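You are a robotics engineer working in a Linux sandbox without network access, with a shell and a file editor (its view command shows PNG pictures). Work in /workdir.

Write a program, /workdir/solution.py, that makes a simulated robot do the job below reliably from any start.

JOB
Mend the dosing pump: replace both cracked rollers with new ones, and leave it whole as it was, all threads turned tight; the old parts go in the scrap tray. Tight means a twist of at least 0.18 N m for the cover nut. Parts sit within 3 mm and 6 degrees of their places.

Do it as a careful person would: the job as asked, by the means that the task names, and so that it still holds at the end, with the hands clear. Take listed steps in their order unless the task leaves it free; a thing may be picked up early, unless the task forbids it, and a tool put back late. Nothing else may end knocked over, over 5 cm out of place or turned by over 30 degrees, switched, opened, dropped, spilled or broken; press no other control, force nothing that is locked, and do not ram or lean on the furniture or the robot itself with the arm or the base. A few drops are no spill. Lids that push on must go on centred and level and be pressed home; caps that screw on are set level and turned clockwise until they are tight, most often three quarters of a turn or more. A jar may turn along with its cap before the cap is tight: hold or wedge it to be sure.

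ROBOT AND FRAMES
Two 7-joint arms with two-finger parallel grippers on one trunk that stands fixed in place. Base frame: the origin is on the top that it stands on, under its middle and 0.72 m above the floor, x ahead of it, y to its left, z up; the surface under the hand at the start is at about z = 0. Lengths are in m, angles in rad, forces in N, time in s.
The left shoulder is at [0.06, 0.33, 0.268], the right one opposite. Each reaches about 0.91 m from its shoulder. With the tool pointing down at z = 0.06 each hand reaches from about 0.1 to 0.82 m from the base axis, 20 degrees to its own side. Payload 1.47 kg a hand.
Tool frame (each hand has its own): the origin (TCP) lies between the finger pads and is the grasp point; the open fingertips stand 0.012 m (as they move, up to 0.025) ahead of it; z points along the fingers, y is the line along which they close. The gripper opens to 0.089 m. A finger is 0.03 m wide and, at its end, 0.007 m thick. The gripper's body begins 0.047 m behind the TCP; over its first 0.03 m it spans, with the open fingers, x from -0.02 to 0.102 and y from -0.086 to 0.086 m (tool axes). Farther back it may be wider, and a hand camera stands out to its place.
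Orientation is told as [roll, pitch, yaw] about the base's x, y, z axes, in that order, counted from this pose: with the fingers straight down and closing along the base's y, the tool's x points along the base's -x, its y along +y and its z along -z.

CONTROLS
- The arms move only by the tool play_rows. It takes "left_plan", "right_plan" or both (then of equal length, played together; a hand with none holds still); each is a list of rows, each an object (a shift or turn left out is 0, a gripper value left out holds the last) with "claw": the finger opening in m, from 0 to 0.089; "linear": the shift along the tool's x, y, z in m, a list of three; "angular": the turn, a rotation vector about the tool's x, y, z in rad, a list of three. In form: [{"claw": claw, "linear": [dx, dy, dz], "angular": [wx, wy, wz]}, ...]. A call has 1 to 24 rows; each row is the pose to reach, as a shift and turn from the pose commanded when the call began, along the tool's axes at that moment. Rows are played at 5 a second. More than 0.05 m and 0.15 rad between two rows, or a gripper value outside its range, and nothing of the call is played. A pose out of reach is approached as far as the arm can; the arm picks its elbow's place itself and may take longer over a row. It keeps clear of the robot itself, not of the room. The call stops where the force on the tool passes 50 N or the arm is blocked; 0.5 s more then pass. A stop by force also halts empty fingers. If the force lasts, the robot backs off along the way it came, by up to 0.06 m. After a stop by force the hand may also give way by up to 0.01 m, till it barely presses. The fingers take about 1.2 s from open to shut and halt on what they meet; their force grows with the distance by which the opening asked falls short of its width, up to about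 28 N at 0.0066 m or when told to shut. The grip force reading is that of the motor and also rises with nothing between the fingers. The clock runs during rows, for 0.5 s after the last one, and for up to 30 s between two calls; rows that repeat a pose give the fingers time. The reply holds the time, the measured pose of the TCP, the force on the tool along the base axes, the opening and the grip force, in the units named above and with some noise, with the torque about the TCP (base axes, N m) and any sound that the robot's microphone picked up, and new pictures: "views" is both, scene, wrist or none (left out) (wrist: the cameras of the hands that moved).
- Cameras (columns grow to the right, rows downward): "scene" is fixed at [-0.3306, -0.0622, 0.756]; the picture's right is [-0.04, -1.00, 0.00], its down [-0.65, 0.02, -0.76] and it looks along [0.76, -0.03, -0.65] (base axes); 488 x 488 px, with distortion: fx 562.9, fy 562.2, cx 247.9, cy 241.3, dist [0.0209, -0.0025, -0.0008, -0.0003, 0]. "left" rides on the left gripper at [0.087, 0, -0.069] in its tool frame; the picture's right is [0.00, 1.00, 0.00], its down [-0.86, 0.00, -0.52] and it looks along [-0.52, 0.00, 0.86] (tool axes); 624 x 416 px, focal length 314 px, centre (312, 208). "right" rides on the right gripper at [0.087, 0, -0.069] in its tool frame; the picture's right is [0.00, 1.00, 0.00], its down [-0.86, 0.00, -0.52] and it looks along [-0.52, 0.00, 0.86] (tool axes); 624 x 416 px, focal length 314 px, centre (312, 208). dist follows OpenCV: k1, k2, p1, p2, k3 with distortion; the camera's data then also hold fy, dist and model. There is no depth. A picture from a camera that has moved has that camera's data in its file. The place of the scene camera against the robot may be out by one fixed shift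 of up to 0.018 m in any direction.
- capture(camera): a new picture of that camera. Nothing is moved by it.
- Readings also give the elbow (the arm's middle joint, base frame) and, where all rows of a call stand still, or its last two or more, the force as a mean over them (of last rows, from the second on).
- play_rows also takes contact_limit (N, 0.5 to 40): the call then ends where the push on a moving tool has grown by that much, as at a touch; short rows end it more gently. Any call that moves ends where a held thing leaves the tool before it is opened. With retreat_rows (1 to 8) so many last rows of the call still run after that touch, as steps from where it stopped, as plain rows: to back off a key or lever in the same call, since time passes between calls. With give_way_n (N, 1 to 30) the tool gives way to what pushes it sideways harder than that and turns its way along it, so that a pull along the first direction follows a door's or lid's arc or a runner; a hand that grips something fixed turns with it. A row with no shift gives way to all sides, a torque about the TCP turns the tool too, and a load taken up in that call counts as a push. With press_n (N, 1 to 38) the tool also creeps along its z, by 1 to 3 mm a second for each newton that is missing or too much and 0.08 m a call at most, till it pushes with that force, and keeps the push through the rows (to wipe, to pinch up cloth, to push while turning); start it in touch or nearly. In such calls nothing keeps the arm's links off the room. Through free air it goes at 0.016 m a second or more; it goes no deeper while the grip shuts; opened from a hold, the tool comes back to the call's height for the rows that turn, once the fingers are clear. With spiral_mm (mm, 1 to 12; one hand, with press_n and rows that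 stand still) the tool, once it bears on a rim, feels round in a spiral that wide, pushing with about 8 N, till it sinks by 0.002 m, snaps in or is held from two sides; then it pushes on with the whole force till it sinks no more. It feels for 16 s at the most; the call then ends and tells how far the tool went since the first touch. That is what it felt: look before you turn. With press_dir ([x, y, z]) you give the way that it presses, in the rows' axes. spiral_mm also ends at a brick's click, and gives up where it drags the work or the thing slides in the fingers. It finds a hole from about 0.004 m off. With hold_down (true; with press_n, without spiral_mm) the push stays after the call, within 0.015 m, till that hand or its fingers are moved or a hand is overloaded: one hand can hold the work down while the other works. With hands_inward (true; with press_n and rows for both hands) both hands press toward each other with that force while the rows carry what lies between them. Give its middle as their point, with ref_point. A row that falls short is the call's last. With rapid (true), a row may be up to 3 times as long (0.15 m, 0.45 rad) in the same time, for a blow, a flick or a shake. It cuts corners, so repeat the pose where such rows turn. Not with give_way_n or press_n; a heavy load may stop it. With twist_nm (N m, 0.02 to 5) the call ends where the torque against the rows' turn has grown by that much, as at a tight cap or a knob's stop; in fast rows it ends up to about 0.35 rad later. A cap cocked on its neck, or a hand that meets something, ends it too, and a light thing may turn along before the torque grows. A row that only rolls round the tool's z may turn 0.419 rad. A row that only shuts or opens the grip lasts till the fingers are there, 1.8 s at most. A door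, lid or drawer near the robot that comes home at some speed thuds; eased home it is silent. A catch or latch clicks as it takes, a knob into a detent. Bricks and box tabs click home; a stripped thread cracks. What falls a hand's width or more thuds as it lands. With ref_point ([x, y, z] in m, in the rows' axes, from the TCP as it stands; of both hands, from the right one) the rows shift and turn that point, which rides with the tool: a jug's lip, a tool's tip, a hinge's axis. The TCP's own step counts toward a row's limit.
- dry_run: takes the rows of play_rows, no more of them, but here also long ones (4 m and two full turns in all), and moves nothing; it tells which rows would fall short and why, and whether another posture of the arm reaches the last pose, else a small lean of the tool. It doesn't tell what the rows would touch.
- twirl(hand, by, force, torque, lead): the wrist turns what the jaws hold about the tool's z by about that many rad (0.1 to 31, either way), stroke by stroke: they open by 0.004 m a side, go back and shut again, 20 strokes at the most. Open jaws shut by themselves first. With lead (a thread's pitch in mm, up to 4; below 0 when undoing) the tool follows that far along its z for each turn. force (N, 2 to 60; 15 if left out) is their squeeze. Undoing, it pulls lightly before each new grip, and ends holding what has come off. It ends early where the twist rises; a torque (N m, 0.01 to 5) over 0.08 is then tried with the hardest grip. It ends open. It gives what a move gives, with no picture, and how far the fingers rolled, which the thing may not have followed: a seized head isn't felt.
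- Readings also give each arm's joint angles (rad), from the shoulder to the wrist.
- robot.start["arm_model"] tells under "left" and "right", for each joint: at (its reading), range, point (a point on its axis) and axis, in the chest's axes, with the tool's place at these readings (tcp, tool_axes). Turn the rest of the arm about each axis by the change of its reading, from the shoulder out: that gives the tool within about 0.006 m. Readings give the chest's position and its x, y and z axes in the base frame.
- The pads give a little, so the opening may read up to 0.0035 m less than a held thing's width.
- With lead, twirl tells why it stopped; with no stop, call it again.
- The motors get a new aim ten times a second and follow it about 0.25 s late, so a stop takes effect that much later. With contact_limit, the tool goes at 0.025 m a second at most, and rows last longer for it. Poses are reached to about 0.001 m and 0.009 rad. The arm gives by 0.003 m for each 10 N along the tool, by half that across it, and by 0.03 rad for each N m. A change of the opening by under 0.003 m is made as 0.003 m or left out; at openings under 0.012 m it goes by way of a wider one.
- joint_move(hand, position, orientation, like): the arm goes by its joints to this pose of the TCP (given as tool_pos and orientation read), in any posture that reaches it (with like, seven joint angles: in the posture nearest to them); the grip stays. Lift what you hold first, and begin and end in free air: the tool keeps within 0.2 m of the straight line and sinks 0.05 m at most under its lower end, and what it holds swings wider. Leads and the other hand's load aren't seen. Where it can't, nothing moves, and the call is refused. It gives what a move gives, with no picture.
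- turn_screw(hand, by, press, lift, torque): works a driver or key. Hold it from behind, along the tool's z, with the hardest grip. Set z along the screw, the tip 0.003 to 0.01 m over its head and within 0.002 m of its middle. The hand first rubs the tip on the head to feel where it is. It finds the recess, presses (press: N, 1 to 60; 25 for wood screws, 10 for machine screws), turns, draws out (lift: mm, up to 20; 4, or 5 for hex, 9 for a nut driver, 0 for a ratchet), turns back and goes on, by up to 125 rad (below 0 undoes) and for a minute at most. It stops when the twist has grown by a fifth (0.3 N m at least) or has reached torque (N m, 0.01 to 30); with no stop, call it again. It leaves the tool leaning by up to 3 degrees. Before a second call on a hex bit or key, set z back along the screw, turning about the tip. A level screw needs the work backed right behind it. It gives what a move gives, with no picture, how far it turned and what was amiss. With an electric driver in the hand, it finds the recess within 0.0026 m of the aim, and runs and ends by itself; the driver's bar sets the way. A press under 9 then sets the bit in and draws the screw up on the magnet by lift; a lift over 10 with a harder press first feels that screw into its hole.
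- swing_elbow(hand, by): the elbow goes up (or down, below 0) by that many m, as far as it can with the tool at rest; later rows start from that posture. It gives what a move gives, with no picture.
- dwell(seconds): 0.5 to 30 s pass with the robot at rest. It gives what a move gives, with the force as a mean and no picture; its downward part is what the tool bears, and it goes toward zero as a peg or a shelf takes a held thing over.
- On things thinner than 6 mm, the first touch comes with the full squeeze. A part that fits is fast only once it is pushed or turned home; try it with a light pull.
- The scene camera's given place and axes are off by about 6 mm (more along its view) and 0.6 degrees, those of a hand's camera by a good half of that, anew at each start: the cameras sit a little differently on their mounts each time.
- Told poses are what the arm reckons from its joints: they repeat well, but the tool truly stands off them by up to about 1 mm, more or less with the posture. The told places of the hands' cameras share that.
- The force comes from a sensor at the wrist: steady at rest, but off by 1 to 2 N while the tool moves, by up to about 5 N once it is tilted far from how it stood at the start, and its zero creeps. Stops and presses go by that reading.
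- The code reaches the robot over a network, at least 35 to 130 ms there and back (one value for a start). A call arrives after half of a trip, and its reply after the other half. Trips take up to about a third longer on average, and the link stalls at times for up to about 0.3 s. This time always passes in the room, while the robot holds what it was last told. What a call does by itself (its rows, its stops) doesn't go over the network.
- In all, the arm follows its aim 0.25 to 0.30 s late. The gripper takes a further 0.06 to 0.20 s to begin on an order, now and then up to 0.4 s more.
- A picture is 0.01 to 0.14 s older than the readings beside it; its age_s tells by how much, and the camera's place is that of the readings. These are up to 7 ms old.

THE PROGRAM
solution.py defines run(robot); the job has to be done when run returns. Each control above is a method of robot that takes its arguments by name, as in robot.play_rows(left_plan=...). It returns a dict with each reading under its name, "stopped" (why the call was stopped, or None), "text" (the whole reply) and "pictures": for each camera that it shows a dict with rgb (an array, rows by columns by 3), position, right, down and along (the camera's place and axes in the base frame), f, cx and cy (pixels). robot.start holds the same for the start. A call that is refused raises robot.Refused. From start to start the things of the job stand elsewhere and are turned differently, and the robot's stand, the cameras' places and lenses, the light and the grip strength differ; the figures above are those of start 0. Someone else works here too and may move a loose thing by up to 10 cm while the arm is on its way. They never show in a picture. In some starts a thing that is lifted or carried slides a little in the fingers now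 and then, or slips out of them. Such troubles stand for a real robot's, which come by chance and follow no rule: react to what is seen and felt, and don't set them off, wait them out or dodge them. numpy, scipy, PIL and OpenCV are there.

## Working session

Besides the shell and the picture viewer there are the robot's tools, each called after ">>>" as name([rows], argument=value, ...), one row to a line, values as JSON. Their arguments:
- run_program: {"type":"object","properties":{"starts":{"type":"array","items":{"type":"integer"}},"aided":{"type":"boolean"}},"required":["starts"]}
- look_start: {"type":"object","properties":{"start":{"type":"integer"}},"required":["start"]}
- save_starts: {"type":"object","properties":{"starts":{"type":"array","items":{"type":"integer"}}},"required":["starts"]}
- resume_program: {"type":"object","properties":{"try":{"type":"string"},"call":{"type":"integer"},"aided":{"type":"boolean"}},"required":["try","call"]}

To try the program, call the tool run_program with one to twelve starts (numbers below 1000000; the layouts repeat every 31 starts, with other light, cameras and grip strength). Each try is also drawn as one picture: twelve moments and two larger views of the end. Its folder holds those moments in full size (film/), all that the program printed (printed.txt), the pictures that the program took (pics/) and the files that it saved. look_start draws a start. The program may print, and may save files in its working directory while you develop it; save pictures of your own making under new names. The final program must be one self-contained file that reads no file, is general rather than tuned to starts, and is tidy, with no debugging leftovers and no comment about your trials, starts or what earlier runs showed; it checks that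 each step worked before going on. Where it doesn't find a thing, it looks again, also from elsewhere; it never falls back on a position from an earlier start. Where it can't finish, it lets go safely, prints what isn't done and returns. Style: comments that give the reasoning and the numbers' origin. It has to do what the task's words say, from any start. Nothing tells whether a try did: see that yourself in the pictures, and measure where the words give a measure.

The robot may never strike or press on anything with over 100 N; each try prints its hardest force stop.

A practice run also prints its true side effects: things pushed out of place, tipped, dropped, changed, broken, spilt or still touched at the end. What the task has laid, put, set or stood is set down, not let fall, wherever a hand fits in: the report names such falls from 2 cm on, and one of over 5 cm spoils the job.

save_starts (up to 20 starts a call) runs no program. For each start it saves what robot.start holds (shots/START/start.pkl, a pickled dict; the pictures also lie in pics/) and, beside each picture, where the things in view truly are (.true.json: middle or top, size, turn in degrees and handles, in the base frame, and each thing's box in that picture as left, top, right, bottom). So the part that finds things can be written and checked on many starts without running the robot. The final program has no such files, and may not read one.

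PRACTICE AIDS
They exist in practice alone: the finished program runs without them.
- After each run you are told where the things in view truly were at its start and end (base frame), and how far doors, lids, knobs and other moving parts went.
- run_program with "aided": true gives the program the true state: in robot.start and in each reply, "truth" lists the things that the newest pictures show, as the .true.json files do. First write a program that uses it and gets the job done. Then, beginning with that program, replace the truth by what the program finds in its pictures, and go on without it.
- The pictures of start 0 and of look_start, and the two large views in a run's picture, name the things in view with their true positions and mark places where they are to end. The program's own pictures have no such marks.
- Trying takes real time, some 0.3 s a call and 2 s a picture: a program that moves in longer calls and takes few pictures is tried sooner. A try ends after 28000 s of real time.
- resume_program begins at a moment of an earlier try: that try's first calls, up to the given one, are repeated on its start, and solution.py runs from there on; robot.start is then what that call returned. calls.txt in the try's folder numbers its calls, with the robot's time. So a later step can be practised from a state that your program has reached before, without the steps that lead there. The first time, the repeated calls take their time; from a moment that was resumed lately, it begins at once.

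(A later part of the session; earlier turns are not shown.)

View /workdir/v/m.png

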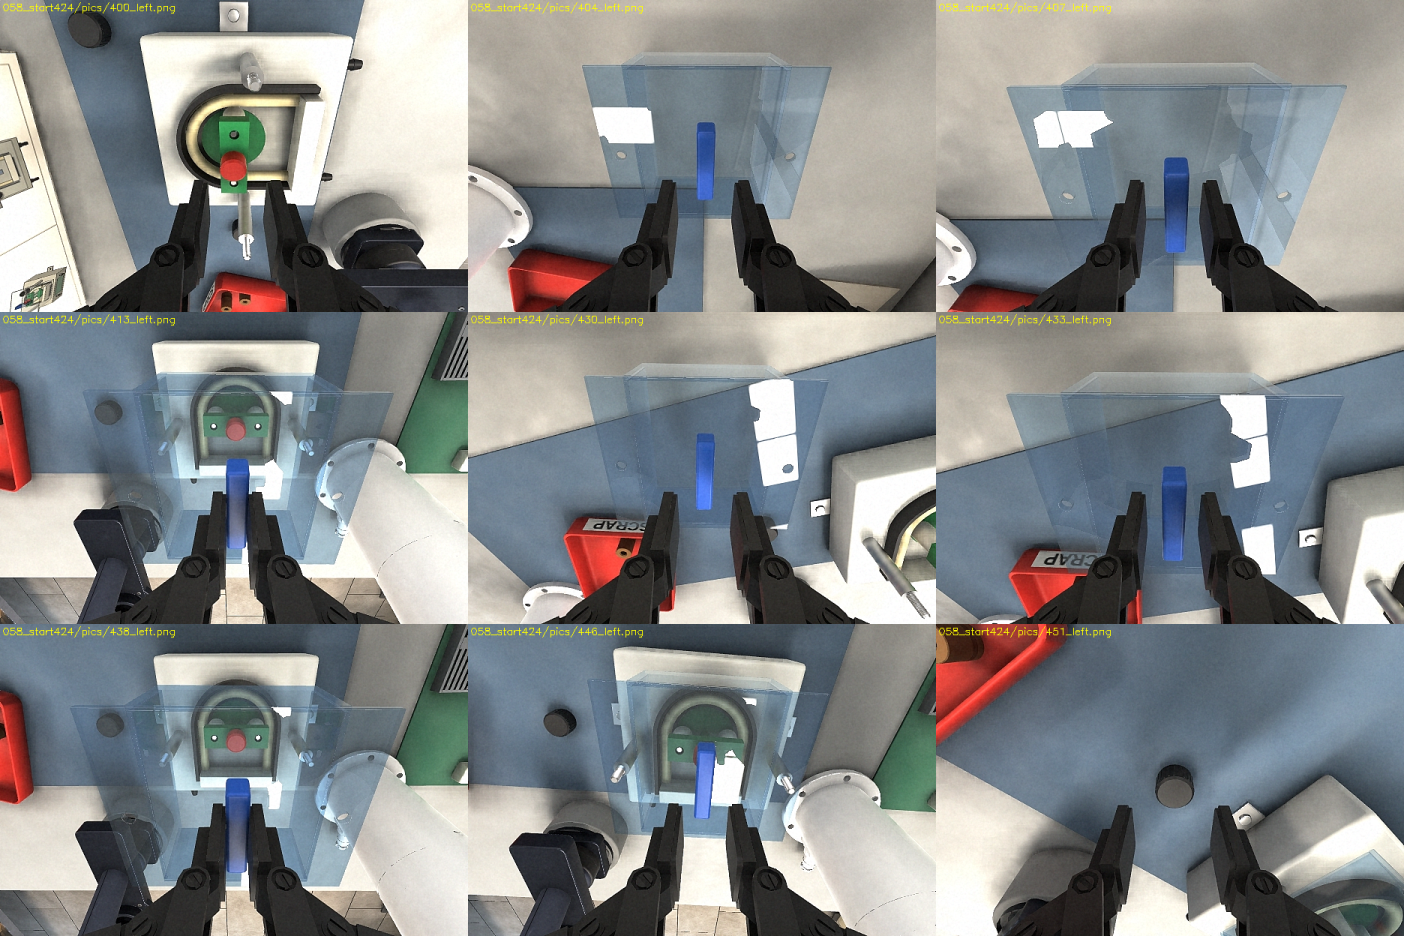

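>>> run_program(starts=[428,429,430,431,432,433,434,435,436,437,438,439])

```text
start 428: the program ran to its end; ended at 749 s after 397 calls; force stops 0; side effects: none; picture: runs/059_start428/film.png
truly, at the start (base frame, m): pump tube middle [0.26, -0.15, 0.063], turned -90.0 degrees; roller middle [0.192, 0.077, 0.015], turned 105.0 degrees; roller middle [0.111, 0.112, 0.012], turned 18.0 degrees; rotor bar middle [0.272, -0.15, 0.082], turned -90.0 degrees; pump cover middle [0.262, -0.15, 0.088], turned -90.0 degrees; rotor cap middle [0.272, -0.15, 0.094], turned -90.0 degrees; cover nut middle [0.262, -0.088, 0.118], turned -90.0 degrees; cover nut middle [0.262, -0.212, 0.118], turned -90.0 degrees; cracked roller middle [0.272, -0.171, 0.065], turned -90.0 degrees; scrap top [0.255, 0.24, 0.007], turned -90.0 degrees; leaflet middle [0.579, 0.007, 0.133], turned -79.0 degrees; scrap screen middle [0.348, -0.442, 0.017], turned 1.0 degrees; rinse arm middle [0.257, -0.565, 0.014], turned -90.0 degrees; scrap screen middle [0.35, -0.603, 0.017], turned -1.0 degrees
truly, at the end (base frame, m): pump tube middle [0.26, -0.15, 0.063], turned -90.0 degrees; roller middle [0.272, -0.129, 0.065], turned 73.0 degrees; roller middle [0.272, -0.171, 0.065], turned 8.0 degrees; rotor bar middle [0.272, -0.15, 0.082], turned -90.0 degrees; pump cover middle [0.262, -0.149, 0.088], turned -90.0 degrees; rotor cap middle [0.272, -0.15, 0.094], turned -90.0 degrees; cover nut middle [0.262, -0.088, 0.118], turned -162.0 degrees; cover nut middle [0.262, -0.212, 0.118], turned 6.0 degrees; cracked roller middle [0.275, 0.242, 0.019], turned -30.0 degrees; cracked roller middle [0.276, 0.211, 0.019], turned -90.0 degrees; scrap top [0.255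, 0.24, 0.007], turned -90.0 degrees; scrap screen middle [0.348, -0.442, 0.017], turned 1.0 degrees; scrap screen middle [0.35, -0.603, 0.017], turned -1.0 degrees; rinse arm middle [0.257, -0.565, 0.014], turned -90.0 degrees; leaflet middle [0.579, 0.007, 0.133], turned -79.0 degrees; wash arm middle [0.193, -0.56, 0.016], turned -90.0 degrees
The pump is mended.

start 429: the program ran to its end; ended at 761 s after 413 calls; force stops 0; side effects: none; picture: runs/059_start429/film.png
truly, at the start (base frame, m): pump tube middle [0.26, -0.15, 0.063], turned -90.0 degrees; roller middle [0.156, 0.103, 0.013], turned 169.0 degrees; roller middle [0.226, -0.003, 0.015], turned -15.0 degrees; rotor bar middle [0.272, -0.15, 0.082], turned -90.0 degrees; pump cover middle [0.262, -0.15, 0.088], turned -90.0 degrees; rotor cap middle [0.272, -0.15, 0.094], turned -90.0 degrees; cover nut middle [0.262, -0.088, 0.118], turned -90.0 degrees; cover nut middle [0.262, -0.212, 0.118], turned -90.0 degrees; cracked roller middle [0.272, -0.129, 0.065], turned -90.0 degrees; cracked roller middle [0.272, -0.171, 0.065], turned -90.0 degrees; scrap top [0.255, 0.24, 0.007], turned -90.0 degrees; leaflet middle [0.592, -0.051, 0.133], turned -101.0 degrees; scrap tray middle [0.255, 0.24, 0.018], turned -90.0 degrees; scrap screen middle [0.348, -0.442, 0.017], turned 1.0 degrees
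truly, at the end (base frame, m): pump tube middle [0.26, -0.15, 0.063], turned -90.0 degrees; roller middle [0.272, -0.171, 0.065], turned 28.0 degrees; roller middle [0.272, -0.129, 0.065], turned -105.0 degrees; rotor bar middle [0.272, -0.15, 0.082], turned -90.0 degrees; pump cover middle [0.262, -0.15, 0.088], turned -90.0 degrees; rotor cap middle [0.272, -0.15, 0.094], turned -81.0 degrees; cover nut middle [0.262, -0.088, 0.118], turned -178.0 degrees; cover nut middle [0.262, -0.212, 0.118], turned 120.0 degrees; cracked roller middle [0.275, 0.24, 0.019], turned -30.0 degrees; cracked roller middle [0.274, 0.21, 0.019], turned -90.0 degrees; scrap top [0.255, 0.24, 0.007], turned -90.0 degrees; scrap screen middle [0.348, -0.442, 0.017], turned 1.0 degrees; scrap screen middle [0.35, -0.603, 0.017], turned -1.0 degrees; leaflet middle [0.592, -0.051, 0.133], turned -101.0 degrees; rinse arm middle [0.257, -0.565, 0.014], turned -90.0 degrees; wash arm middle [0.193, -0.56, 0.016], turned -90.0 degrees
The pump is mended.

start 430: the program ran to its end; ended at 728 s after 405 calls; force stops 0; side effects: none; picture: runs/059_start430/film.png
truly, at the start (base frame, m): pump tube middle [0.26, -0.15, 0.063], turned -90.0 degrees; roller middle [0.182, 0.07, 0.015], turned 119.0 degrees; rotor bar middle [0.272, -0.15, 0.082], turned -90.0 degrees; pump cover middle [0.262, -0.15, 0.088], turned -90.0 degrees; rotor cap middle [0.272, -0.15, 0.094], turned -90.0 degrees; cover nut middle [0.262, -0.088, 0.118], turned -90.0 degrees; cover nut middle [0.262, -0.212, 0.118], turned -90.0 degrees; cracked roller middle [0.272, -0.129, 0.065], turned -90.0 degrees; cracked roller middle [0.272, -0.171, 0.065], turned -90.0 degrees; scrap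 top [0.255, 0.24, 0.007], turned -90.0 degrees; leaflet middle [0.55, 0.055, 0.133], turned -90.0 degrees; scrap screen middle [0.348, -0.442, 0.017], turned 1.0 degrees
truly, at the end (base frame, m): pump tube middle [0.26, -0.15, 0.063], turned -90.0 degrees; roller middle [0.272, -0.13, 0.065], turned 29.0 degrees; roller middle [0.272, -0.171, 0.065], turned 104.0 degrees; rotor bar middle [0.272, -0.15, 0.082], turned -90.0 degrees; pump cover middle [0.261, -0.15, 0.088], turned -90.0 degrees; rotor cap middle [0.272, -0.15, 0.094], turned -99.0 degrees; cover nut middle [0.262, -0.088, 0.118], turned 112.0 degrees; cover nut middle [0.262, -0.212, 0.118], turned -9.0 degrees; cracked roller middle [0.277, 0.24, 0.019], turned -30.0 degrees; cracked roller middle [0.278, 0.209, 0.019], turned -90.0 degrees; scrap screen middle [0.348, -0.442, 0.017], turned 1.0 degrees; scrap screen middle [0.35, -0.603, 0.017], turned -1.0 degrees; rinse arm middle [0.257, -0.565, 0.014], turned -90.0 degrees; wash arm middle [0.193, -0.56, 0.016], turned -90.0 degrees; leaflet middle [0.55, 0.055, 0.133], turned -90.0 degrees
The pump is mended.

start 431: the program ran to its end; ended at 843 s after 464 calls; force stops 0; side effects: none; picture: runs/059_start431/film.png
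truly, at the start (base frame, m): pump tube middle [0.26, -0.15, 0.063], turned -90.0 degrees; roller middle [0.246, 0.004, 0.015], turned -95.0 degrees; rotor bar middle [0.272, -0.15, 0.082], turned -90.0 degrees; pump cover middle [0.262, -0.15, 0.088], turned -90.0 degrees; rotor cap middle [0.272, -0.15, 0.094], turned -90.0 degrees; cover nut middle [0.262, -0.088, 0.118], turned -90.0 degrees; cover nut middle [0.262, -0.212, 0.118], turned -90.0 degrees; cracked roller middle [0.272, -0.129, 0.065], turned -90.0 degrees; scrap top [0.255, 0.24, 0.007], turned -90.0 degrees; scrap screen middle [0.348, -0.442, 0.017], turned 1.0 degrees; scrap screen middle [0.35, -0.603, 0.017], turned -1.0 degrees; leaflet middle [0.603, 0.01, 0.133], turned -83.0 degrees
truly, at the end (base frame, m): pump tube middle [0.26, -0.15, 0.063], turned -90.0 degrees; roller middle [0.272, -0.13, 0.065], turned -21.0 degrees; roller middle [0.272, -0.17, 0.065], turned -82.0 degrees; rotor bar middle [0.272, -0.15, 0.082], turned -90.0 degrees; pump cover middle [0.262, -0.15, 0.088], turned -91.0 degrees; rotor cap middle [0.272, -0.15, 0.094], turned 127.0 degrees; cover nut middle [0.262, -0.088, 0.118], turned -154.0 degrees; cover nut middle [0.262, -0.212, 0.118], turned 110.0 degrees; cracked roller middle [0.275, 0.239, 0.019], turned -30.0 degrees; cracked roller middle [0.276, 0.209, 0.019], turned -72.0 degrees; scrap top [0.255, 0.24, 0.007], turned -90.0 degrees; scrap screen middle [0.348, -0.442, 0.017], turned 1.0 degrees; scrap screen middle [0.35, -0.603, 0.017], turned -1.0 degrees; rinse arm middle [0.257, -0.565, 0.014], turned -90.0 degrees; wash arm middle [0.193, -0.56, 0.016], turned -90.0 degrees
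Trying again: the nut slipped out of the fingers
Trying again: the cover does not go home
The pump is mended.

start 432: the program ran to its end; ended at 817 s after 502 calls; force stops 0; side effects: none; picture: runs/059_start432/film.png
truly, at the start (base frame, m): pump tube middle [0.16, -0.15, 0.063], turned -90.0 degrees; roller middle [0.057, -0.056, 0.012], turned -180.0 degrees; roller middle [0.011, 0.109, 0.012], turned -95.0 degrees; rotor bar middle [0.172, -0.15, 0.082], turned -90.0 degrees; pump cover middle [0.162, -0.15, 0.088], turned -90.0 degrees; rotor cap middle [0.172, -0.15, 0.094], turned -90.0 degrees; cover nut middle [0.162, -0.088, 0.118], turned -90.0 degrees; cover nut middle [0.162, -0.212, 0.118], turned -90.0 degrees; cracked roller middle [0.172, -0.129, 0.065], turned -90.0 degrees; scrap top [0.145, 0.169, 0.007], turned -52.0 degrees; leaflet middle [0.49, 0.017, 0.133], turned -97.0 degrees; scrap screen middle [0.248, -0.442, 0.017], turned 1.0 degrees; scrap screen middle [0.25, -0.603, 0.017], turned -1.0 degrees
truly, at the end (base frame, m): pump tube middle [0.16, -0.15, 0.063], turned -90.0 degrees; roller middle [0.172, -0.13, 0.065], turned -151.0 degrees; roller middle [0.172, -0.171, 0.065], turned -146.0 degrees; rotor bar middle [0.172, -0.15, 0.082], turned -90.0 degrees; pump cover middle [0.162, -0.15, 0.088], turned -90.0 degrees; rotor cap middle [0.172, -0.15, 0.094], turned -100.0 degrees; cover nut middle [0.162, -0.088, 0.118], turned -107.0 degrees; cover nut middle [0.162, -0.212, 0.118], turned 53.0 degrees; cracked roller middle [0.145, 0.131, 0.019], turned -60.0 degrees; cracked roller middle [0.18, 0.159, 0.019], turned -59.0 degrees; scrap top [0.145, 0.169, 0.007], turned -52.0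 degrees; scrap screen middle [0.248, -0.442, 0.017], turned 1.0 degrees; scrap screen middle [0.25, -0.603, 0.017], turned -1.0 degrees
The pump is mended.

start 433: the program ran to its end; ended at 674 s after 394 calls; force stops 0; side effects: none; picture: runs/059_start433/film.png
truly, at the start (base frame, m): pump tube middle [0.21, -0.2, 0.063], turned -90.0 degrees; roller middle [0.33, -0.123, 0.015], turned -36.0 degrees; roller middle [0.205, 0.024, 0.015], turned 162.0 degrees; rotor bar middle [0.222, -0.2, 0.082], turned -90.0 degrees; pump cover middle [0.212, -0.2, 0.088], turned -90.0 degrees; rotor cap middle [0.222, -0.2, 0.094], turned -90.0 degrees; cover nut middle [0.212, -0.138, 0.118], turned -90.0 degrees; cover nut middle [0.212, -0.262, 0.118], turned -90.0 degrees; cracked roller middle [0.222, -0.179, 0.065], turned -90.0 degrees; scrap top [0.131, 0.142, 0.007], turned -55.0 degrees; leaflet middle [0.559, -0.079, 0.133], turned -91.0 degrees; scrap screen middle [0.298, -0.492, 0.017], turned 1.0 degrees; scrap screen middle [0.3, -0.653, 0.017], turned -1.0 degrees; scrap tray middle [0.131, 0.142, 0.018], turned -55.0 degrees
truly, at the end (base frame, m): pump tube middle [0.21, -0.2, 0.063], turned -90.0 degrees; roller middle [0.222, -0.22, 0.065], turned -116.0 degrees; roller middle [0.222, -0.179, 0.065], turned 103.0 degrees; rotor bar middle [0.222, -0.2, 0.082], turned -90.0 degrees; pump cover middle [0.213, -0.2, 0.088], turned -90.0 degrees; rotor cap middle [0.222, -0.2, 0.094], turned -90.0 degrees; cover nut middle [0.212, -0.138, 0.118], turned 64.0 degrees; cover nut middle [0.212, -0.262, 0.118], turned 76.0 degrees; cracked roller middle [0.149, 0.116, 0.019], turned -60.0 degrees; cracked roller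 middle [0.113, 0.128, 0.019], turned -29.0 degrees; scrap top [0.131, 0.142, 0.007], turned -55.0 degrees; scrap screen middle [0.298, -0.492, 0.017], turned 1.0 degrees; scrap screen middle [0.3, -0.653, 0.017], turned -1.0 degrees; rinse arm middle [0.207, -0.615, 0.014], turned -90.0 degrees; leaflet middle [0.559, -0.079, 0.133], turned -91.0 degrees
The pump is mended.

start 434: the program ran to its end; ended at 784 s after 465 calls; force stops 0; side effects: none; picture: runs/059_start434/film.png
truly, at the start (base frame, m): pump tube middle [0.361, -0.205, 0.063], turned -45.0 degrees; roller middle [0.182, -0.208, 0.012], turned -163.0 degrees; roller middle [0.219, -0.136, 0.015], turned -68.0 degrees; rotor bar middle [0.369, -0.197, 0.082], turned -45.0 degrees; pump cover middle [0.362, -0.204, 0.088], turned -45.0 degrees; rotor cap middle [0.369, -0.197, 0.094], turned -45.0 degrees; cover nut middle [0.318, -0.16, 0.118], turned -45.0 degrees; cover nut middle [0.406, -0.248, 0.118], turned -45.0 degrees; cracked roller middle [0.355, -0.182, 0.065], turned -45.0 degrees; cracked roller middle [0.384, -0.211, 0.065], turned -45.0 degrees; scrap top [0.245, -0.001, 0.007], turned 23.0 degrees; leaflet middle [0.49, 0.145, 0.133], turned -53.0 degrees; scrap tray middle [0.245, -0.001, 0.018], turned 23.0 degrees; wash arm middle [0.603, -0.542, 0.016], turned -45.0 degrees; scrap screen middle [0.629, -0.349, 0.017], turned 46.0 degrees; rinse arm middle [0.652, -0.501, 0.014], turned -45.0 degrees
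truly, at the end (base frame, m): pump tube middle [0.362, -0.204, 0.063], turned -45.0 degrees; roller middle [0.384, -0.211, 0.065], turned -169.0 degrees; roller middle [0.355, -0.182, 0.065], turned -54.0 degrees; rotor bar middle [0.369, -0.196, 0.082], turned -45.0 degrees; pump cover middle [0.363, -0.203, 0.088], turned -45.0 degrees; rotor cap middle [0.369, -0.197, 0.094], turned -45.0 degrees; cover nut middle [0.318, -0.16, 0.118], turned 46.0 degrees; cover nut middle [0.406, -0.248, 0.118], turned 39.0 degrees; cracked roller middle [0.246, -0.001, 0.019], turned -60.0 degrees; cracked roller middle [0.219, -0.014, 0.019], turned -150.0 degrees; scrap top [0.245, -0.001, 0.007], turned 23.0 degrees; scrap screen middle [0.629, -0.349, 0.017], turned 46.0 degrees; scrap tray middle [0.245, -0.001, 0.018], turned 23.0 degrees; leaflet middle [0.49, 0.145, 0.133], turned -53.0 degrees
The pump is mended.

start 435: the program ran to its end; ended at 742 s after 415 calls; force stops 0; side effects: none; picture: runs/059_start435/film.png
truly, at the start (base frame, m): pump tube middle [0.16, -0.1, 0.063], turned -90.0 degrees; roller middle [0.003, -0.145, 0.012], turned -178.0 degrees; roller middle [0.285, -0.092, 0.015], turned 172.0 degrees; rotor bar middle [0.172, -0.1, 0.082], turned -90.0 degrees; pump cover middle [0.162, -0.1, 0.088], turned -90.0 degrees; rotor cap middle [0.172, -0.1, 0.094], turned -90.0 degrees; cover nut middle [0.162, -0.038, 0.118], turned -90.0 degrees; cover nut middle [0.162, -0.162, 0.118], turned -90.0 degrees; scrap top [0.087, 0.162, 0.007], turned -54.0 degrees; scrap screen middle [0.248, -0.392, 0.017], turned 1.0 degrees; leaflet middle [0.502, 0.056, 0.133], turned -94.0 degrees; scrap screen middle [0.25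, -0.553, 0.017], turned -1.0 degrees; rinse arm middle [0.157, -0.515, 0.014], turned -90.0 degrees
truly, at the end (base frame, m): pump tube middle [0.16, -0.1, 0.063], turned -90.0 degrees; roller middle [0.172, -0.121, 0.065], turned -168.0 degrees; roller middle [0.172, -0.08, 0.065], turned 112.0 degrees; rotor bar middle [0.172, -0.1, 0.082], turned -90.0 degrees; pump cover middle [0.162, -0.1, 0.088], turned -90.0 degrees; rotor cap middle [0.172, -0.1, 0.094], turned -110.0 degrees; cover nut middle [0.162, -0.038, 0.118], turned -97.0 degrees; cover nut middle [0.162, -0.162, 0.118], turned 44.0 degrees; cracked roller middle [0.085, 0.125, 0.019], turned -44.0 degrees; cracked roller middle [0.121, 0.152, 0.019], turned 120.0 degrees; scrap top [0.087, 0.162, 0.007], turned -54.0 degrees; scrap screen middle [0.248, -0.392, 0.017], turned 1.0 degrees; scrap screen middle [0.25, -0.553, 0.017], turned -1.0 degrees; leaflet middle [0.459, -0.82, 0.133], turned -90.0 degrees; scrap tray middle [0.087, 0.162, 0.018], turned -54.0 degrees
Trying again: the left arm cannot get to [0.049 0.137 0.027]
The pump is mended.

start 436: the program ran to its end; ended at 742 s after 409 calls; force stops 0; side effects: none; picture: runs/059_start436/film.png
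truly, at the start (base frame, m): pump tube middle [0.26, -0.15, 0.063], turned -90.0 degrees; roller middle [0.179, -0.009, 0.015], turned 63.0 degrees; roller middle [0.24, 0.106, 0.015], turned -109.0 degrees; rotor bar middle [0.272, -0.15, 0.082], turned -90.0 degrees; pump cover middle [0.262, -0.15, 0.088], turned -90.0 degrees; rotor cap middle [0.272, -0.15, 0.094], turned -90.0 degrees; cover nut middle [0.262, -0.088, 0.118], turned -90.0 degrees; cover nut middle [0.262, -0.212, 0.118], turned -90.0 degrees; cracked roller middle [0.272, -0.129, 0.065], turned -90.0 degrees; scrap top [0.255, 0.24, 0.007], turned -90.0 degrees; leaflet middle [0.553, -0.011, 0.133], turned -87.0 degrees; scrap tray middle [0.255, 0.24, 0.018], turned -90.0 degrees; scrap screen middle [0.348, -0.442, 0.017], turned 1.0 degrees
truly, at the end (base frame, m): pump tube middle [0.26, -0.15, 0.063], turned -90.0 degrees; roller middle [0.272, -0.171, 0.065], turned -68.0 degrees; roller middle [0.272, -0.13, 0.065], turned -148.0 degrees; rotor bar middle [0.272, -0.15, 0.082], turned -90.0 degrees; pump cover middle [0.262, -0.15, 0.088], turned -89.0 degrees; rotor cap middle [0.272, -0.15, 0.094], turned -98.0 degrees; cover nut middle [0.262, -0.088, 0.118], turned 131.0 degrees; cover nut middle [0.262, -0.212, 0.118], turned 151.0 degrees; cracked roller middle [0.277, 0.24, 0.019], turned -30.0 degrees; cracked roller middle [0.277, 0.21, 0.019], turned -90.0 degrees; scrap top [0.255, 0.24, 0.007], turned -90.0 degrees; scrap screen middle [0.348, -0.442, 0.017], turned 1.0 degrees; leaflet middle [0.553, -0.011, 0.133], turned -87.0 degrees; scrap screen middle [0.35, -0.603, 0.017], turned -1.0 degrees; rinse arm middle [0.257, -0.565, 0.014], turned -90.0 degrees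; wash arm middle [0.193, -0.56, 0.016], turned -90.0 degrees
The pump is mended.

start 437: the program ran to its end; ended at 771 s after 453 calls; force stops 0; side effects: none; picture: runs/059_start437/film.png
truly, at the start (base frame, m): pump tube middle [0.361, -0.205, 0.063], turned -45.0 degrees; roller middle [0.29, -0.052, 0.015], turned -97.0 degrees; roller middle [0.25, -0.173, 0.015], turned -2.0 degrees; rotor bar middle [0.369, -0.197, 0.082], turned -45.0 degrees; pump cover middle [0.362, -0.204, 0.088], turned -45.0 degrees; rotor cap middle [0.369, -0.197, 0.094], turned -45.0 degrees; cover nut middle [0.318, -0.16, 0.118], turned -45.0 degrees; cover nut middle [0.406, -0.247, 0.118], turned -45.0 degrees; cracked roller middle [0.355, -0.182, 0.065], turned -45.0 degrees; cracked roller middle [0.384, -0.211, 0.065], turned -45.0 degrees; scrap top [0.192, -0.004, 0.007], turned -35.0 degrees; leaflet middle [0.461, 0.093, 0.133], turned -43.0 degrees; scrap tray middle [0.192, -0.004, 0.018], turned -35.0 degrees
truly, at the end (base frame, m): pump tube middle [0.361, -0.205, 0.063], turned -45.0 degrees; roller middle [0.384, -0.211, 0.065], turned -91.0 degrees; roller middle [0.355, -0.182, 0.065], turned 3.0 degrees; rotor bar middle [0.37, -0.197, 0.082], turned -45.0 degrees; pump cover middle [0.363, -0.204, 0.088], turned -45.0 degrees; rotor cap middle [0.369, -0.197, 0.094], turned 4.0 degrees; cover nut middle [0.318, -0.16, 0.118], turned 54.0 degrees; cover nut middle [0.406, -0.247, 0.118], turned 32.0 degrees; cracked roller middle [0.193, -0.003, 0.019], turned -60.0 degrees; cracked roller middle [0.218, -0.021, 0.019], turned -30.0 degrees; scrap top [0.192, -0.004, 0.007], turned -36.0 degrees; leaflet middle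 [0.461, 0.093, 0.133], turned -43.0 degrees; scrap screen middle [0.629, -0.349, 0.017], turned 46.0 degrees; scrap tray middle [0.192, -0.004, 0.018], turned -36.0 degrees
The pump is mended.

start 438: the program ran to its end; ended at 851 s after 473 calls; force stops 0; side effects: none; picture: runs/059_start438/film.png
truly, at the start (base frame, m): pump tube middle [0.26, -0.15, 0.063], turned -90.0 degrees; roller middle [0.268, -0.286, 0.014], turned -110.0 degrees; roller middle [0.08, -0.035, 0.012], turned 158.0 degrees; rotor bar middle [0.272, -0.15, 0.082], turned -90.0 degrees; pump cover middle [0.262, -0.15, 0.088], turned -90.0 degrees; rotor cap middle [0.272, -0.15, 0.094], turned -90.0 degrees; cover nut middle [0.262, -0.088, 0.118], turned -90.0 degrees; cover nut middle [0.262, -0.212, 0.118], turned -90.0 degrees; cracked roller middle [0.272, -0.171, 0.065], turned -90.0 degrees; scrap top [0.255, 0.24, 0.007], turned -90.0 degrees; leaflet middle [0.588, -0.045, 0.133], turned -101.0 degrees; scrap screen middle [0.348, -0.442, 0.017], turned 1.0 degrees
truly, at the end (base frame, m): pump tube middle [0.26, -0.15, 0.063], turned -90.0 degrees; roller middle [0.272, -0.17, 0.065], turned 73.0 degrees; roller middle [0.272, -0.13, 0.065], turned 178.0 degrees; rotor bar middle [0.272, -0.15, 0.082], turned -90.0 degrees; pump cover middle [0.262, -0.149, 0.088], turned -90.0 degrees; rotor cap middle [0.272, -0.15, 0.094], turned -89.0 degrees; cover nut middle [0.262, -0.088, 0.118], turned 112.0 degrees; cover nut middle [0.262, -0.212, 0.118], turned 113.0 degrees; cracked roller middle [0.278, 0.242, 0.019], turned -30.0 degrees; cracked roller middle [0.278, 0.212, 0.019], turned -90.0 degrees; scrap top [0.255, 0.24, 0.007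], turned -90.0 degrees; scrap screen middle [0.348, -0.442, 0.017], turned 1.0 degrees; scrap screen middle [0.35, -0.603, 0.017], turned -1.0 degrees; leaflet middle [0.588, -0.045, 0.133], turned -101.0 degrees; rinse arm middle [0.257, -0.565, 0.014], turned -90.0 degrees; wash arm middle [0.193, -0.56, 0.016], turned -90.0 degrees
Trying again: the new roller slipped out of the fingers
The pump is mended.

start 439: the program ran to its end; ended at 755 s after 426 calls; force stops 0; side effects: none; picture: runs/059_start439/film.png
truly, at the start (base frame, m): pump tube middle [0.361, -0.276, 0.063], turned -45.0 degrees; roller middle [0.287, -0.137, 0.015], turned -172.0 degrees; roller middle [0.251, -0.206, 0.015], turned 178.0 degrees; rotor bar middle [0.369, -0.267, 0.082], turned -45.0 degrees; pump cover middle [0.362, -0.274, 0.088], turned -45.0 degrees; rotor cap middle [0.369, -0.267, 0.094], turned -45.0 degrees; cover nut middle [0.318, -0.231, 0.118], turned -45.0 degrees; cover nut middle [0.406, -0.318, 0.118], turned -45.0 degrees; cracked roller middle [0.355, -0.253, 0.065], turned -45.0 degrees; cracked roller middle [0.384, -0.282, 0.065], turned -45.0 degrees; scrap top [0.116, -0.163, 0.007], turned 16.0 degrees; leaflet middle [0.464, 0.0, 0.133], turned -47.0 degrees; scrap screen middle [0.629, -0.42, 0.017], turned 46.0 degrees
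truly, at the end (base frame, m): pump tube middle [0.361, -0.276, 0.063], turned -45.0 degrees; roller middle [0.384, -0.282, 0.065], turned 103.0 degrees; roller middle [0.355, -0.253, 0.065], turned -178.0 degrees; rotor bar middle [0.369, -0.267, 0.082], turned -45.0 degrees; pump cover middle [0.362, -0.274, 0.088], turned -45.0 degrees; rotor cap middle [0.369, -0.267, 0.094], turned 136.0 degrees; cover nut middle [0.318, -0.231, 0.118], turned 17.0 degrees; cover nut middle [0.406, -0.318, 0.118], turned -155.0 degrees; cracked roller middle [0.136, -0.131, 0.019], turned 30.0 degrees; cracked roller middle [0.101, -0.117, 0.019], turned -60.0 degrees; scrap top [0.116, -0.163, 0.007], turned 16.0 degrees; scrap screen middle [0.629, -0.42, 0.017], turned 46.0 degrees; leaflet middle [0.464, 0.0, 0.133], turned -47.0 degrees; scrap tray middle [0.116, -0.163, 0.018], turned 16.0 degrees
The pump is mended.
```

```bash
cd /workdir; cat dev/vision.py dev/parts.py
```

```text
# ---------------------------------------------------------------- pictures

def turned(yaw):
    c, s = np.cos(yaw), np.sin(yaw)
    return np.array([[c, -s, 0], [s, c, 0], [0, 0, 1.0]])


def circle(radius, z, n=36):
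    a = np.arange(n) * 2 * np.pi / n
    return np.column_stack([radius * np.cos(a), radius * np.sin(a), np.full(n, z)])


def cylinder(radius, height, bevel=0.001):
    """Rim points of an upright cylinder whose top centre is the origin."""
    return np.vstack([circle(radius - bevel, 0), circle(radius, -bevel), circle(radius, -height)])


def block(half_x, half_y, height, bevel=0.001):
    """Corner points of a block whose top centre is the origin."""
    signs = [(1, 1), (1, -1), (-1, -1), (-1, 1)]
    layers = [(bevel, bevel, 0.0)] + [(a, b, z) for z in (-bevel, -height) for a, b in ((bevel, 0), (0, bevel))]
    return np.array([[sx * (half_x - a), sy * (half_y - b), z] for a, b, z in layers for sx, sy in signs])


def skin(sections, count=6, rounding=0.0):
    """Rings of points, 7 mm apart, round a body whose cross-sections are (z, x from, x to, y from, y to)."""
    sections = np.array(sorted(sections), float)
    levels = np.union1d(np.arange(sections[0, 0], sections[-1, 0], 0.007).round(4), sections[:, 0])
    x0, x1, y0, y1 = (np.interp(levels, sections[:, 0], sections[:, k])[:, None] for k in range(1, 5))
    ring = np.array([(a, b) for a in np.linspace(-1, 1, count) for b in np.linspace(-1, 1, count) if 1 in (abs(a), abs(b))])
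    a, b = (ring * (1 - rounding + rounding / np.linalg.norm(ring, axis=1, keepdims=True)) + 1).T / 2
    return np.dstack([x0 + a * (x1 - x0), y0 + b * (y1 - y0), levels[:, None] + 0 * a])


def disc(radius):
    return cv2.getStructuringElement(cv2.MORPH_ELLIPSE, (2 * radius + 1,) * 2)


def blurred(image, sigma):
    return cv2.GaussianBlur(image, (0, 0), sigma)


def ring_values(image, radius):
    """For each pixel the image's twelve values on a ring round it, least first."""
    return np.sort([np.roll(image, tuple(np.round(p[:2]).astype(int)), (0, 1)) for p in circle(radius, 0, 12)], axis=0)


def peaks(image, least):
    """The pixels (column, row) of an image's peaks, highest first."""
    found = (image > least) & (image == cv2.dilate(image, np.ones((15, 15), np.uint8)))
    return np.argwhere(found)[np.argsort(-image[found]), ::-1]


# Edges are sought in differences of channels: blur moves no edge in these.
TINTS = {"dark": (-1 / 3, -1 / 3, -1 / 3), "white": (1 / 3, 1 / 3, 1 / 3), "red": (1, -0.5, -0.5),
         "green": (-0.25, 1, -0.25), "blue": (-0.5, -0.5, 1), "brown": (0, 1, -1)}


def weights(tint):
    """The channels' weights for how much of a colour a pixel has or, for "not green" and the like, lacks."""
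    return np.array(TINTS[tint.split()[-1]]) * (-1 if tint.startswith("not ") else 1)


def white_balance(picture):
    """Channel gains that take the cast out: what is bright here (bench, card, robot) is grey or white."""
    rgb = np.asarray(picture["rgb"], np.float32)[::4, ::4, :3].reshape(-1, 3)
    rgb = rgb[rgb.max(1) < 250] + 1
    bright = rgb[rgb.min(1) > np.percentile(rgb.min(1), 55)]
    return (1 / np.median(bright / bright.mean(1, keepdims=True), axis=0)).astype(np.float32)


class View:
    """A picture of the hand's camera. `mount` (shift and turn, camera axes) corrects the told camera pose."""

    def __init__(self, picture, gains, mount, fingers=()):
        self.rgb = np.asarray(picture["rgb"], np.float32)[..., :3] * gains
        self.soft, self.light = blurred(self.rgb, 0.7), self.rgb.mean(2)
        self.told_place = np.array(picture["position"], float)
        self.told_axes = Rot.from_matrix(np.column_stack([picture[k] for k in ("right", "down", "along")])).as_matrix()
        self.focal = float(picture["f"])
        self.centre = np.array([picture["cx"], picture["cy"]], float)
        self.set_mount(mount)
        self.open = ~self.covered(fingers, 4)

    def set_mount(self, mount):
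        self.place = self.told_place + self.told_axes @ mount[:3]
        self.axes = self.told_axes @ Rot.from_rotvec(mount[3:]).as_matrix()

    def project(self, points):
        local = (np.asarray(points, float) - self.place) @ self.axes
        return local[..., :2] / np.maximum(local[..., 2:], 0.01) * self.focal + self.centre

    def on_plane(self, pixel, z):
        """Where the rays through these pixels meet the level plane at height z."""
        flat = (np.asarray(pixel, float) - self.centre) / self.focal
        ray = np.concatenate([flat, np.ones_like(flat[..., :1])], -1) @ self.axes.T
        return self.place + ray * (z - self.place[2]) / np.minimum(ray[..., 2:], -1e-3)

    def inside(self, pixel, border=2):
        rows, columns = self.rgb.shape[:2]
        return ((pixel >= border) & (pixel <= np.array([columns, rows]) - 1 - border)).all(-1)

    def covered(self, bodies, margin):
        """The mask of the pixels that these convex bodies (arrays of points) cover."""
        mask = np.zeros(self.rgb.shape[:2], np.uint8)
        for points in bodies:
            hull = cv2.convexHull(self.project(points).round().astype(np.int32))
            cv2.fillConvexPoly(mask, hull, 1)
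            cv2.polylines(mask, [hull], True, 1, 2 * margin + 1)
        return mask > 0

    def sample(self, image, pixel):
        """The image's values at pixels given as an array of (rows, columns, 2); 0 outside of it."""
        return cv2.remap(np.asarray(image, np.float32), np.clip(pixel, -1e4, 1e4).astype(np.float32), None, cv2.INTER_LINEAR)

    def at_points(self, image, points):
        return self.sample(image, self.project(np.reshape(points, (1, -1, 3))))[0]

    def in_sight(self, point):
        """Whether a point lies in the picture and not behind a finger."""
        return self.at_points(self.open, point)[0] > 0.5

    def background(self, image):
        """The median of a channel over a quarter of the picture's width round each pixel, without the fingers."""
        filled = np.clip(np.where(self.open, image, np.median(image[self.open])), 0, 255).astype(np.uint8)
        small = cv2.resize(filled, None, fx=0.125, fy=0.125, interpolation=cv2.INTER_AREA)
        return cv2.resize(cv2.medianBlur(small, 21), image.shape[::-1]).astype(np.float32)

    def mask(self, colour):
        """The pixels of a colour, by ratios of channels, so that the exposure does not matter.

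        Blue to green is 2 on the handle and 1.2 on the mat; red to green is 3.4 on cap and tray
        and 1.6 on an old roller; a nut has half the blue of the mat or bench round it.
        """
        r, g, b = np.moveaxis(blurred(self.rgb, 0.8) + 3, -1, 0)
        if colour in ("dark", "black"):
            grey = np.maximum(np.abs(b - r), np.abs(g - r)) < 0.15 * b + 6
            return grey & (b < (0.8 if colour == "dark" else 0.5) * self.background(b))
        return {"blue": (b > 1.6 * g) & (b > 2.2 * r),
                "red": (r > 2 * g) & (r > 2 * b),
                "green": (g > 1.5 * r) & (g > 1.25 * b),
                "brown": (r > 1.25 * g) & (r < 2.4 * g) & (g > 1.2 * b),
                "mat": (b > 1.22 * r) & (b < 2.2 * r) & (b > 1.08 * g) & (g > r),
                "white": (b < 1.2 * r) & (r < 1.2 * b) & (g < 1.15 * r) & (r < 1.15 * g)}[colour]

    def bare_bench(self):
        """The pixels of the bare mat, those that look like the bare top, and those that surely are: they border on the mat.

        Shadows change by under 3 % a pixel, edges by more. A white card is half again as bright as the top.
        """
        light = blurred(self.light, 1.3) + 10
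        smooth = self.open & (cv2.dilate(np.hypot(*np.gradient(np.log(light))), disc(1)) < 0.03)
        mat = cv2.morphologyEx((self.mask("mat") & smooth).astype(np.uint8), cv2.MORPH_OPEN, disc(3)) > 0
        grey = self.mask("white") & smooth & (light < 255)
        border = grey & (cv2.dilate(mat.astype(np.uint8), disc(14)) > 0)
        if not border.any():
            return mat, grey, border
        grey &= light < 1.25 * np.median(light[border])
        labels = cv2.connectedComponents(grey.astype(np.uint8), connectivity=4)[1]
        touch = np.bincount(labels[border & grey], minlength=labels.max() + 1)
        return mat, grey, grey & (touch[labels] > 30)

    def blobs(self, mask, least):
        """Pixel lists (column, row) of the mask's connected patches, largest first."""
        _, labels, stats, _ = cv2.connectedComponentsWithStats((mask & self.open).astype(np.uint8))
        order = [k for k in 1 + np.argsort(-stats[1:, 4]) if stats[k, 4] >= least]
        return [np.argwhere(labels == k)[:, ::-1].astype(float) for k in order[:25]]


OUTLINE_POINTS = 80


def outline_edges(view, shape, place, axes, tint, reach):
    """Looks for the edge of a convex shape up to `reach` pixels from where it should be; with no tint, for any change.

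    Returns the outline's points (in the shape's frame), the pixels found for them, the outward
    normals, and how many of the outline's points were in sight.
    """
    pixel = view.project(place + shape @ axes.T)
    hull = cv2.convexHull(pixel.astype(np.float32), returnPoints=False)[:, 0]
    corners = pixel[hull]
    sides = np.roll(corners, -1, 0) - corners
    lengths = np.linalg.norm(sides, axis=1) + 1e-9
    ends = np.cumsum(lengths)
    along = (np.arange(OUTLINE_POINTS) + 0.5) * ends[-1] / OUTLINE_POINTS
    side = np.searchsorted(ends, along)
    share = ((along - ends[side] + lengths[side]) / lengths[side])[:, None]
    points = shape[hull[side]] * (1 - share) + shape[np.roll(hull, -1)[side]] * share
    normals = sides[side][:, ::-1] * [1, -1] / lengths[side, None]
    start = view.project(place + points @ axes.T)
    normals *= np.sign(((start - corners.mean(0)) * normals).sum(1))[:, None]
    steps = np.arange(-reach - 1.5, reach + 1.51, 0.5)
    profile = view.sample(view.soft, start[:, None] + steps[None, :, None] * normals[:, None])
    fall = profile[:, :-4] - profile[:, 4:]
    fall = fall @ weights(tint) if tint else np.linalg.norm(fall, axis=2) / np.sqrt(3)
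    steps = steps[2:-2]
    # Of two edges on a line the nearer one wins unless the other is far stronger.
    best = np.clip(np.argmax(fall * np.exp(-0.5 * (steps / reach) ** 2), axis=1), 1, len(steps) - 2)
    a, b, c = (fall[np.arange(len(best)), best + k] for k in (-1, 0, 1))
    offset = steps[best] + 0.5 * np.clip(0.5 * (a - c) / np.minimum(a - 2 * b + c, -1e-3), -1, 1)
    in_sight = view.inside(start, reach + 2) & (view.sample(view.open, start[None])[0] > 0.5)
    good = in_sight & (b > max(4.0, 0.2 * np.percentile(b, 70)))
    return points[good], (start + offset[:, None] * normals)[good], normals[good], in_sight.sum()


def edge_misses(view, edges, place, axes):
    points, pixel, normals, _ = edges
    return ((view.project(place + points @ axes.T) - pixel) * normals).sum(1)


# ---------------------------------------------------------------- the parts and how they are found

TIP = 0.025  # how far the nearly shut fingertips stand ahead of the TCP
MAT = 0.003  # the mat's thickness


class Kind:
    """A kind of thing. Its place is the centre of its top, its heading that of its length.

    half: half length and width of what is seen and gripped (one number: a radius); height: of that;
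    hold: the TCP's height over the top in a grip; base: half length, half width and height of a
    body under it; holes: their places along its length, and radii; blind: whether it has a hole in
    its underside alone. The sizes are those of this pump model, in m.
    """

    def __init__(self, colour, half, height, hold=0.0, base=None, holes=(), blind=False):
        self.colour, self.height, self.hold, self.base, self.blind = colour, height, hold, base, blind
        self.ways_up = (1,) if blind or base else (1, -1)
        self.round = np.isscalar(half)
        self.half = np.broadcast_to(half, 2).astype(float)
        self.width = 2 * self.half[1]
        self.tall = height + (base[2] if base else 0)
        self.radius = half if self.round else float(np.hypot(*(base or half)[:2]))
        self.shape = cylinder(half, height) if self.round else block(*half, height)
        self.spine = np.array([0, 0, height / 2] if self.round else [half[0] / 2, 0, 0])  # where the pads hold it, each way
        # Its outside, which must not hit anything on the way.
        x, y = (base or self.half)[:2]
        self.skin = skin([(-self.tall, -x, x, -y, y), (-height if base else 0, -x, x, -y, y)], 9, self.round).reshape(-1, 3)
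        self.outlines = [(self.shape, colour)]
        self.face = [(circle(half, 0) if self.round else block(*half, 0, 0), None)]
        self.face += [(circle(radius, 0) + [along, 0, 0], "dark") for along, radius in holes]
        if holes:  # a white side has the grey of the bench, a green one lies in shadow; top and holes always stand out
            self.outlines = [(circle(half, 0) if self.round else block(*half, 0, 0), colour)]
            self.outlines += [(circle(radius, 0) + [along, 0, 0], "not " + colour) for along, radius in holes]


# Each hold leaves the fingertips 1 to 3 mm over what lies under the part or, for a roller, beside it.
NUT = Kind("dark", 0.013, 0.018, hold=0.010, blind=True)
COVER = Kind("blue", (0.0275, 0.006), 0.016, hold=0.012, base=(0.063, 0.074, 0.058))
CAP = Kind("red", 0.009, 0.013, hold=0.014, blind=True)
BAR = Kind("green", (0.030, 0.010), 0.010, hold=0.0165, holes=[(-0.0205, 0.0031), (0, 0.0046), (0.0205, 0.0031)])
OLD_ROLLER = Kind("brown", 0.009, 0.024, hold=0.0125)
NEW_ROLLER = Kind("white", 0.009, 0.024, hold=0.0125, holes=[(0, 0.0038)])
TRAY = Kind("red", (0.075, 0.060), 0.030)


class Sighting:
    """Where a thing was seen; share is the part of its outline that lay on an edge of the picture."""

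    def __init__(self, top, yaw, share):
        self.top, self.yaw, self.share = top, yaw, share


def settle(view, kind, top, yaw, reaches=(7, 4, 3)):
    """Slides and turns the model at its height until its outlines lie on the picture's edges."""
    start = x = np.array([top[0], top[1], yaw] + [0.0] * len(kind.outlines))
    # Weak pulls fix what the edges leave free. Each outline may be a little fat or thin all round.
    pulls = np.array([30, 30, 1e3 if kind.round else 1] + [2] * len(kind.outlines))
    for reach in reaches:
        edges = [outline_edges(view, shape, at(x, top[2]), turned(x[2]), tint, reach) for shape, tint in kind.outlines]

        def misses(x):
            return np.concatenate([edge_misses(view, found, at(x, top[2]), turned(x[2])) + fat
                                   for found, fat in zip(edges, x[3:])])

        x = least_squares(lambda x: np.concatenate([misses(x), (x - start) * pulls]), x, loss="soft_l1",
                          f_scale=reach / 6, x_scale=[1e-3, 1e-3, 1e-2] + [1] * len(edges)).x
    in_sight = sum(max(found[3], 0.5 * OUTLINE_POINTS) for found in edges)
    return Sighting(at(x, top[2]), x[2], (np.abs(misses(x)) < 1.0).sum() / in_sight)


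def mat_share(view, kind, place):
    """How much of the floor round a thing's foot is the blue mat rather than the grey bench."""
    ring = at(place, 0) + circle(kind.radius + 0.008, 0)
    mat, grey = (view.at_points(view.mask(colour), ring).sum() for colour in ("mat", "white"))
    return mat / max(mat + grey, 1)


def ring_places(view):
    """Where a white ring of a roller's size, with a dark bore and darker round it, lies at a roller's height."""
    top = NEW_ROLLER.tall + MAT / 2
    steps = np.arange(-0.33, 0.33, 0.001)
    middle = view.on_plane(view.centre - [0, 60], top)
    grid = np.dstack(np.meshgrid(middle[0] + steps, middle[1] + steps, [top]))
    pixel = view.project(grid)
    light = np.log(blurred(view.sample(view.light, pixel), 0.8) + 10)
    ring, outside = ring_values(light, 6.3), ring_values(light, 13)
    score = np.minimum(0.5 * (ring[1] - blurred(light, 1.0)), ring[4] - outside[8])
    score *= (view.sample(view.open & view.mask("white"), pixel) > 0.5) & view.inside(pixel, 6)
    return [grid[row, column] for column, row in peaks(score, 0.04)[:8]]


def sightings(view, kind, floor=None):
    """All things of a kind that stand on the bench in this picture; floor is the height under them, if it is known."""
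    guesses = []
    if kind is NEW_ROLLER:
        guesses = [(place, 0.0) for place in ring_places(view)]
    else:
        top = kind.tall + MAT / 2
        # On the mat a nut's top may shine; on the brighter bench its shadow is dark as well.
        colours = ("dark", "black") if kind is NUT else (kind.colour,)
        for pixels in (blob for colour in colours for blob in view.blobs(view.mask(colour), 25)):
            flat = view.on_plane(pixels, top - kind.height / 2)[:, :2]
            box = cv2.boxPoints(cv2.minAreaRect((flat * 1000).astype(np.float32))) / 1000
            length = max(box[1] - box[0], box[2] - box[1], key=np.linalg.norm)
            place, yaw = at(box.mean(0), top), np.arctan2(length[1], length[0])
            area = cv2.contourArea(cv2.convexHull(view.project(place + kind.shape @ turned(yaw).T).astype(np.float32)))
            if 0.5 * area < len(pixels) < 1.5 * area:
                guesses.append((place, yaw))
    found = []
    for place, yaw in guesses:
        # A pixel covers more ground from afar; the search must not jump to the next edge of a small thing.
        pixels_across = kind.width * view.focal / np.linalg.norm(place - view.place)
        reaches = np.clip(pixels_across * np.array([0.12, 0.07, 0.04]), 2, 10)
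        under = MAT * (mat_share(view, kind, place) > 0.33) if floor is None else floor  # the thing hides some of the mat
        top = view.on_plane(view.project(place), kind.tall + under)
        seen = settle(view, kind, top, yaw, reaches)
        if seen.share > (0.8 if kind is NEW_ROLLER else 0.55):  # bolts and print make 0.75 of a roller's outline
            found.append(seen)
    return found
```

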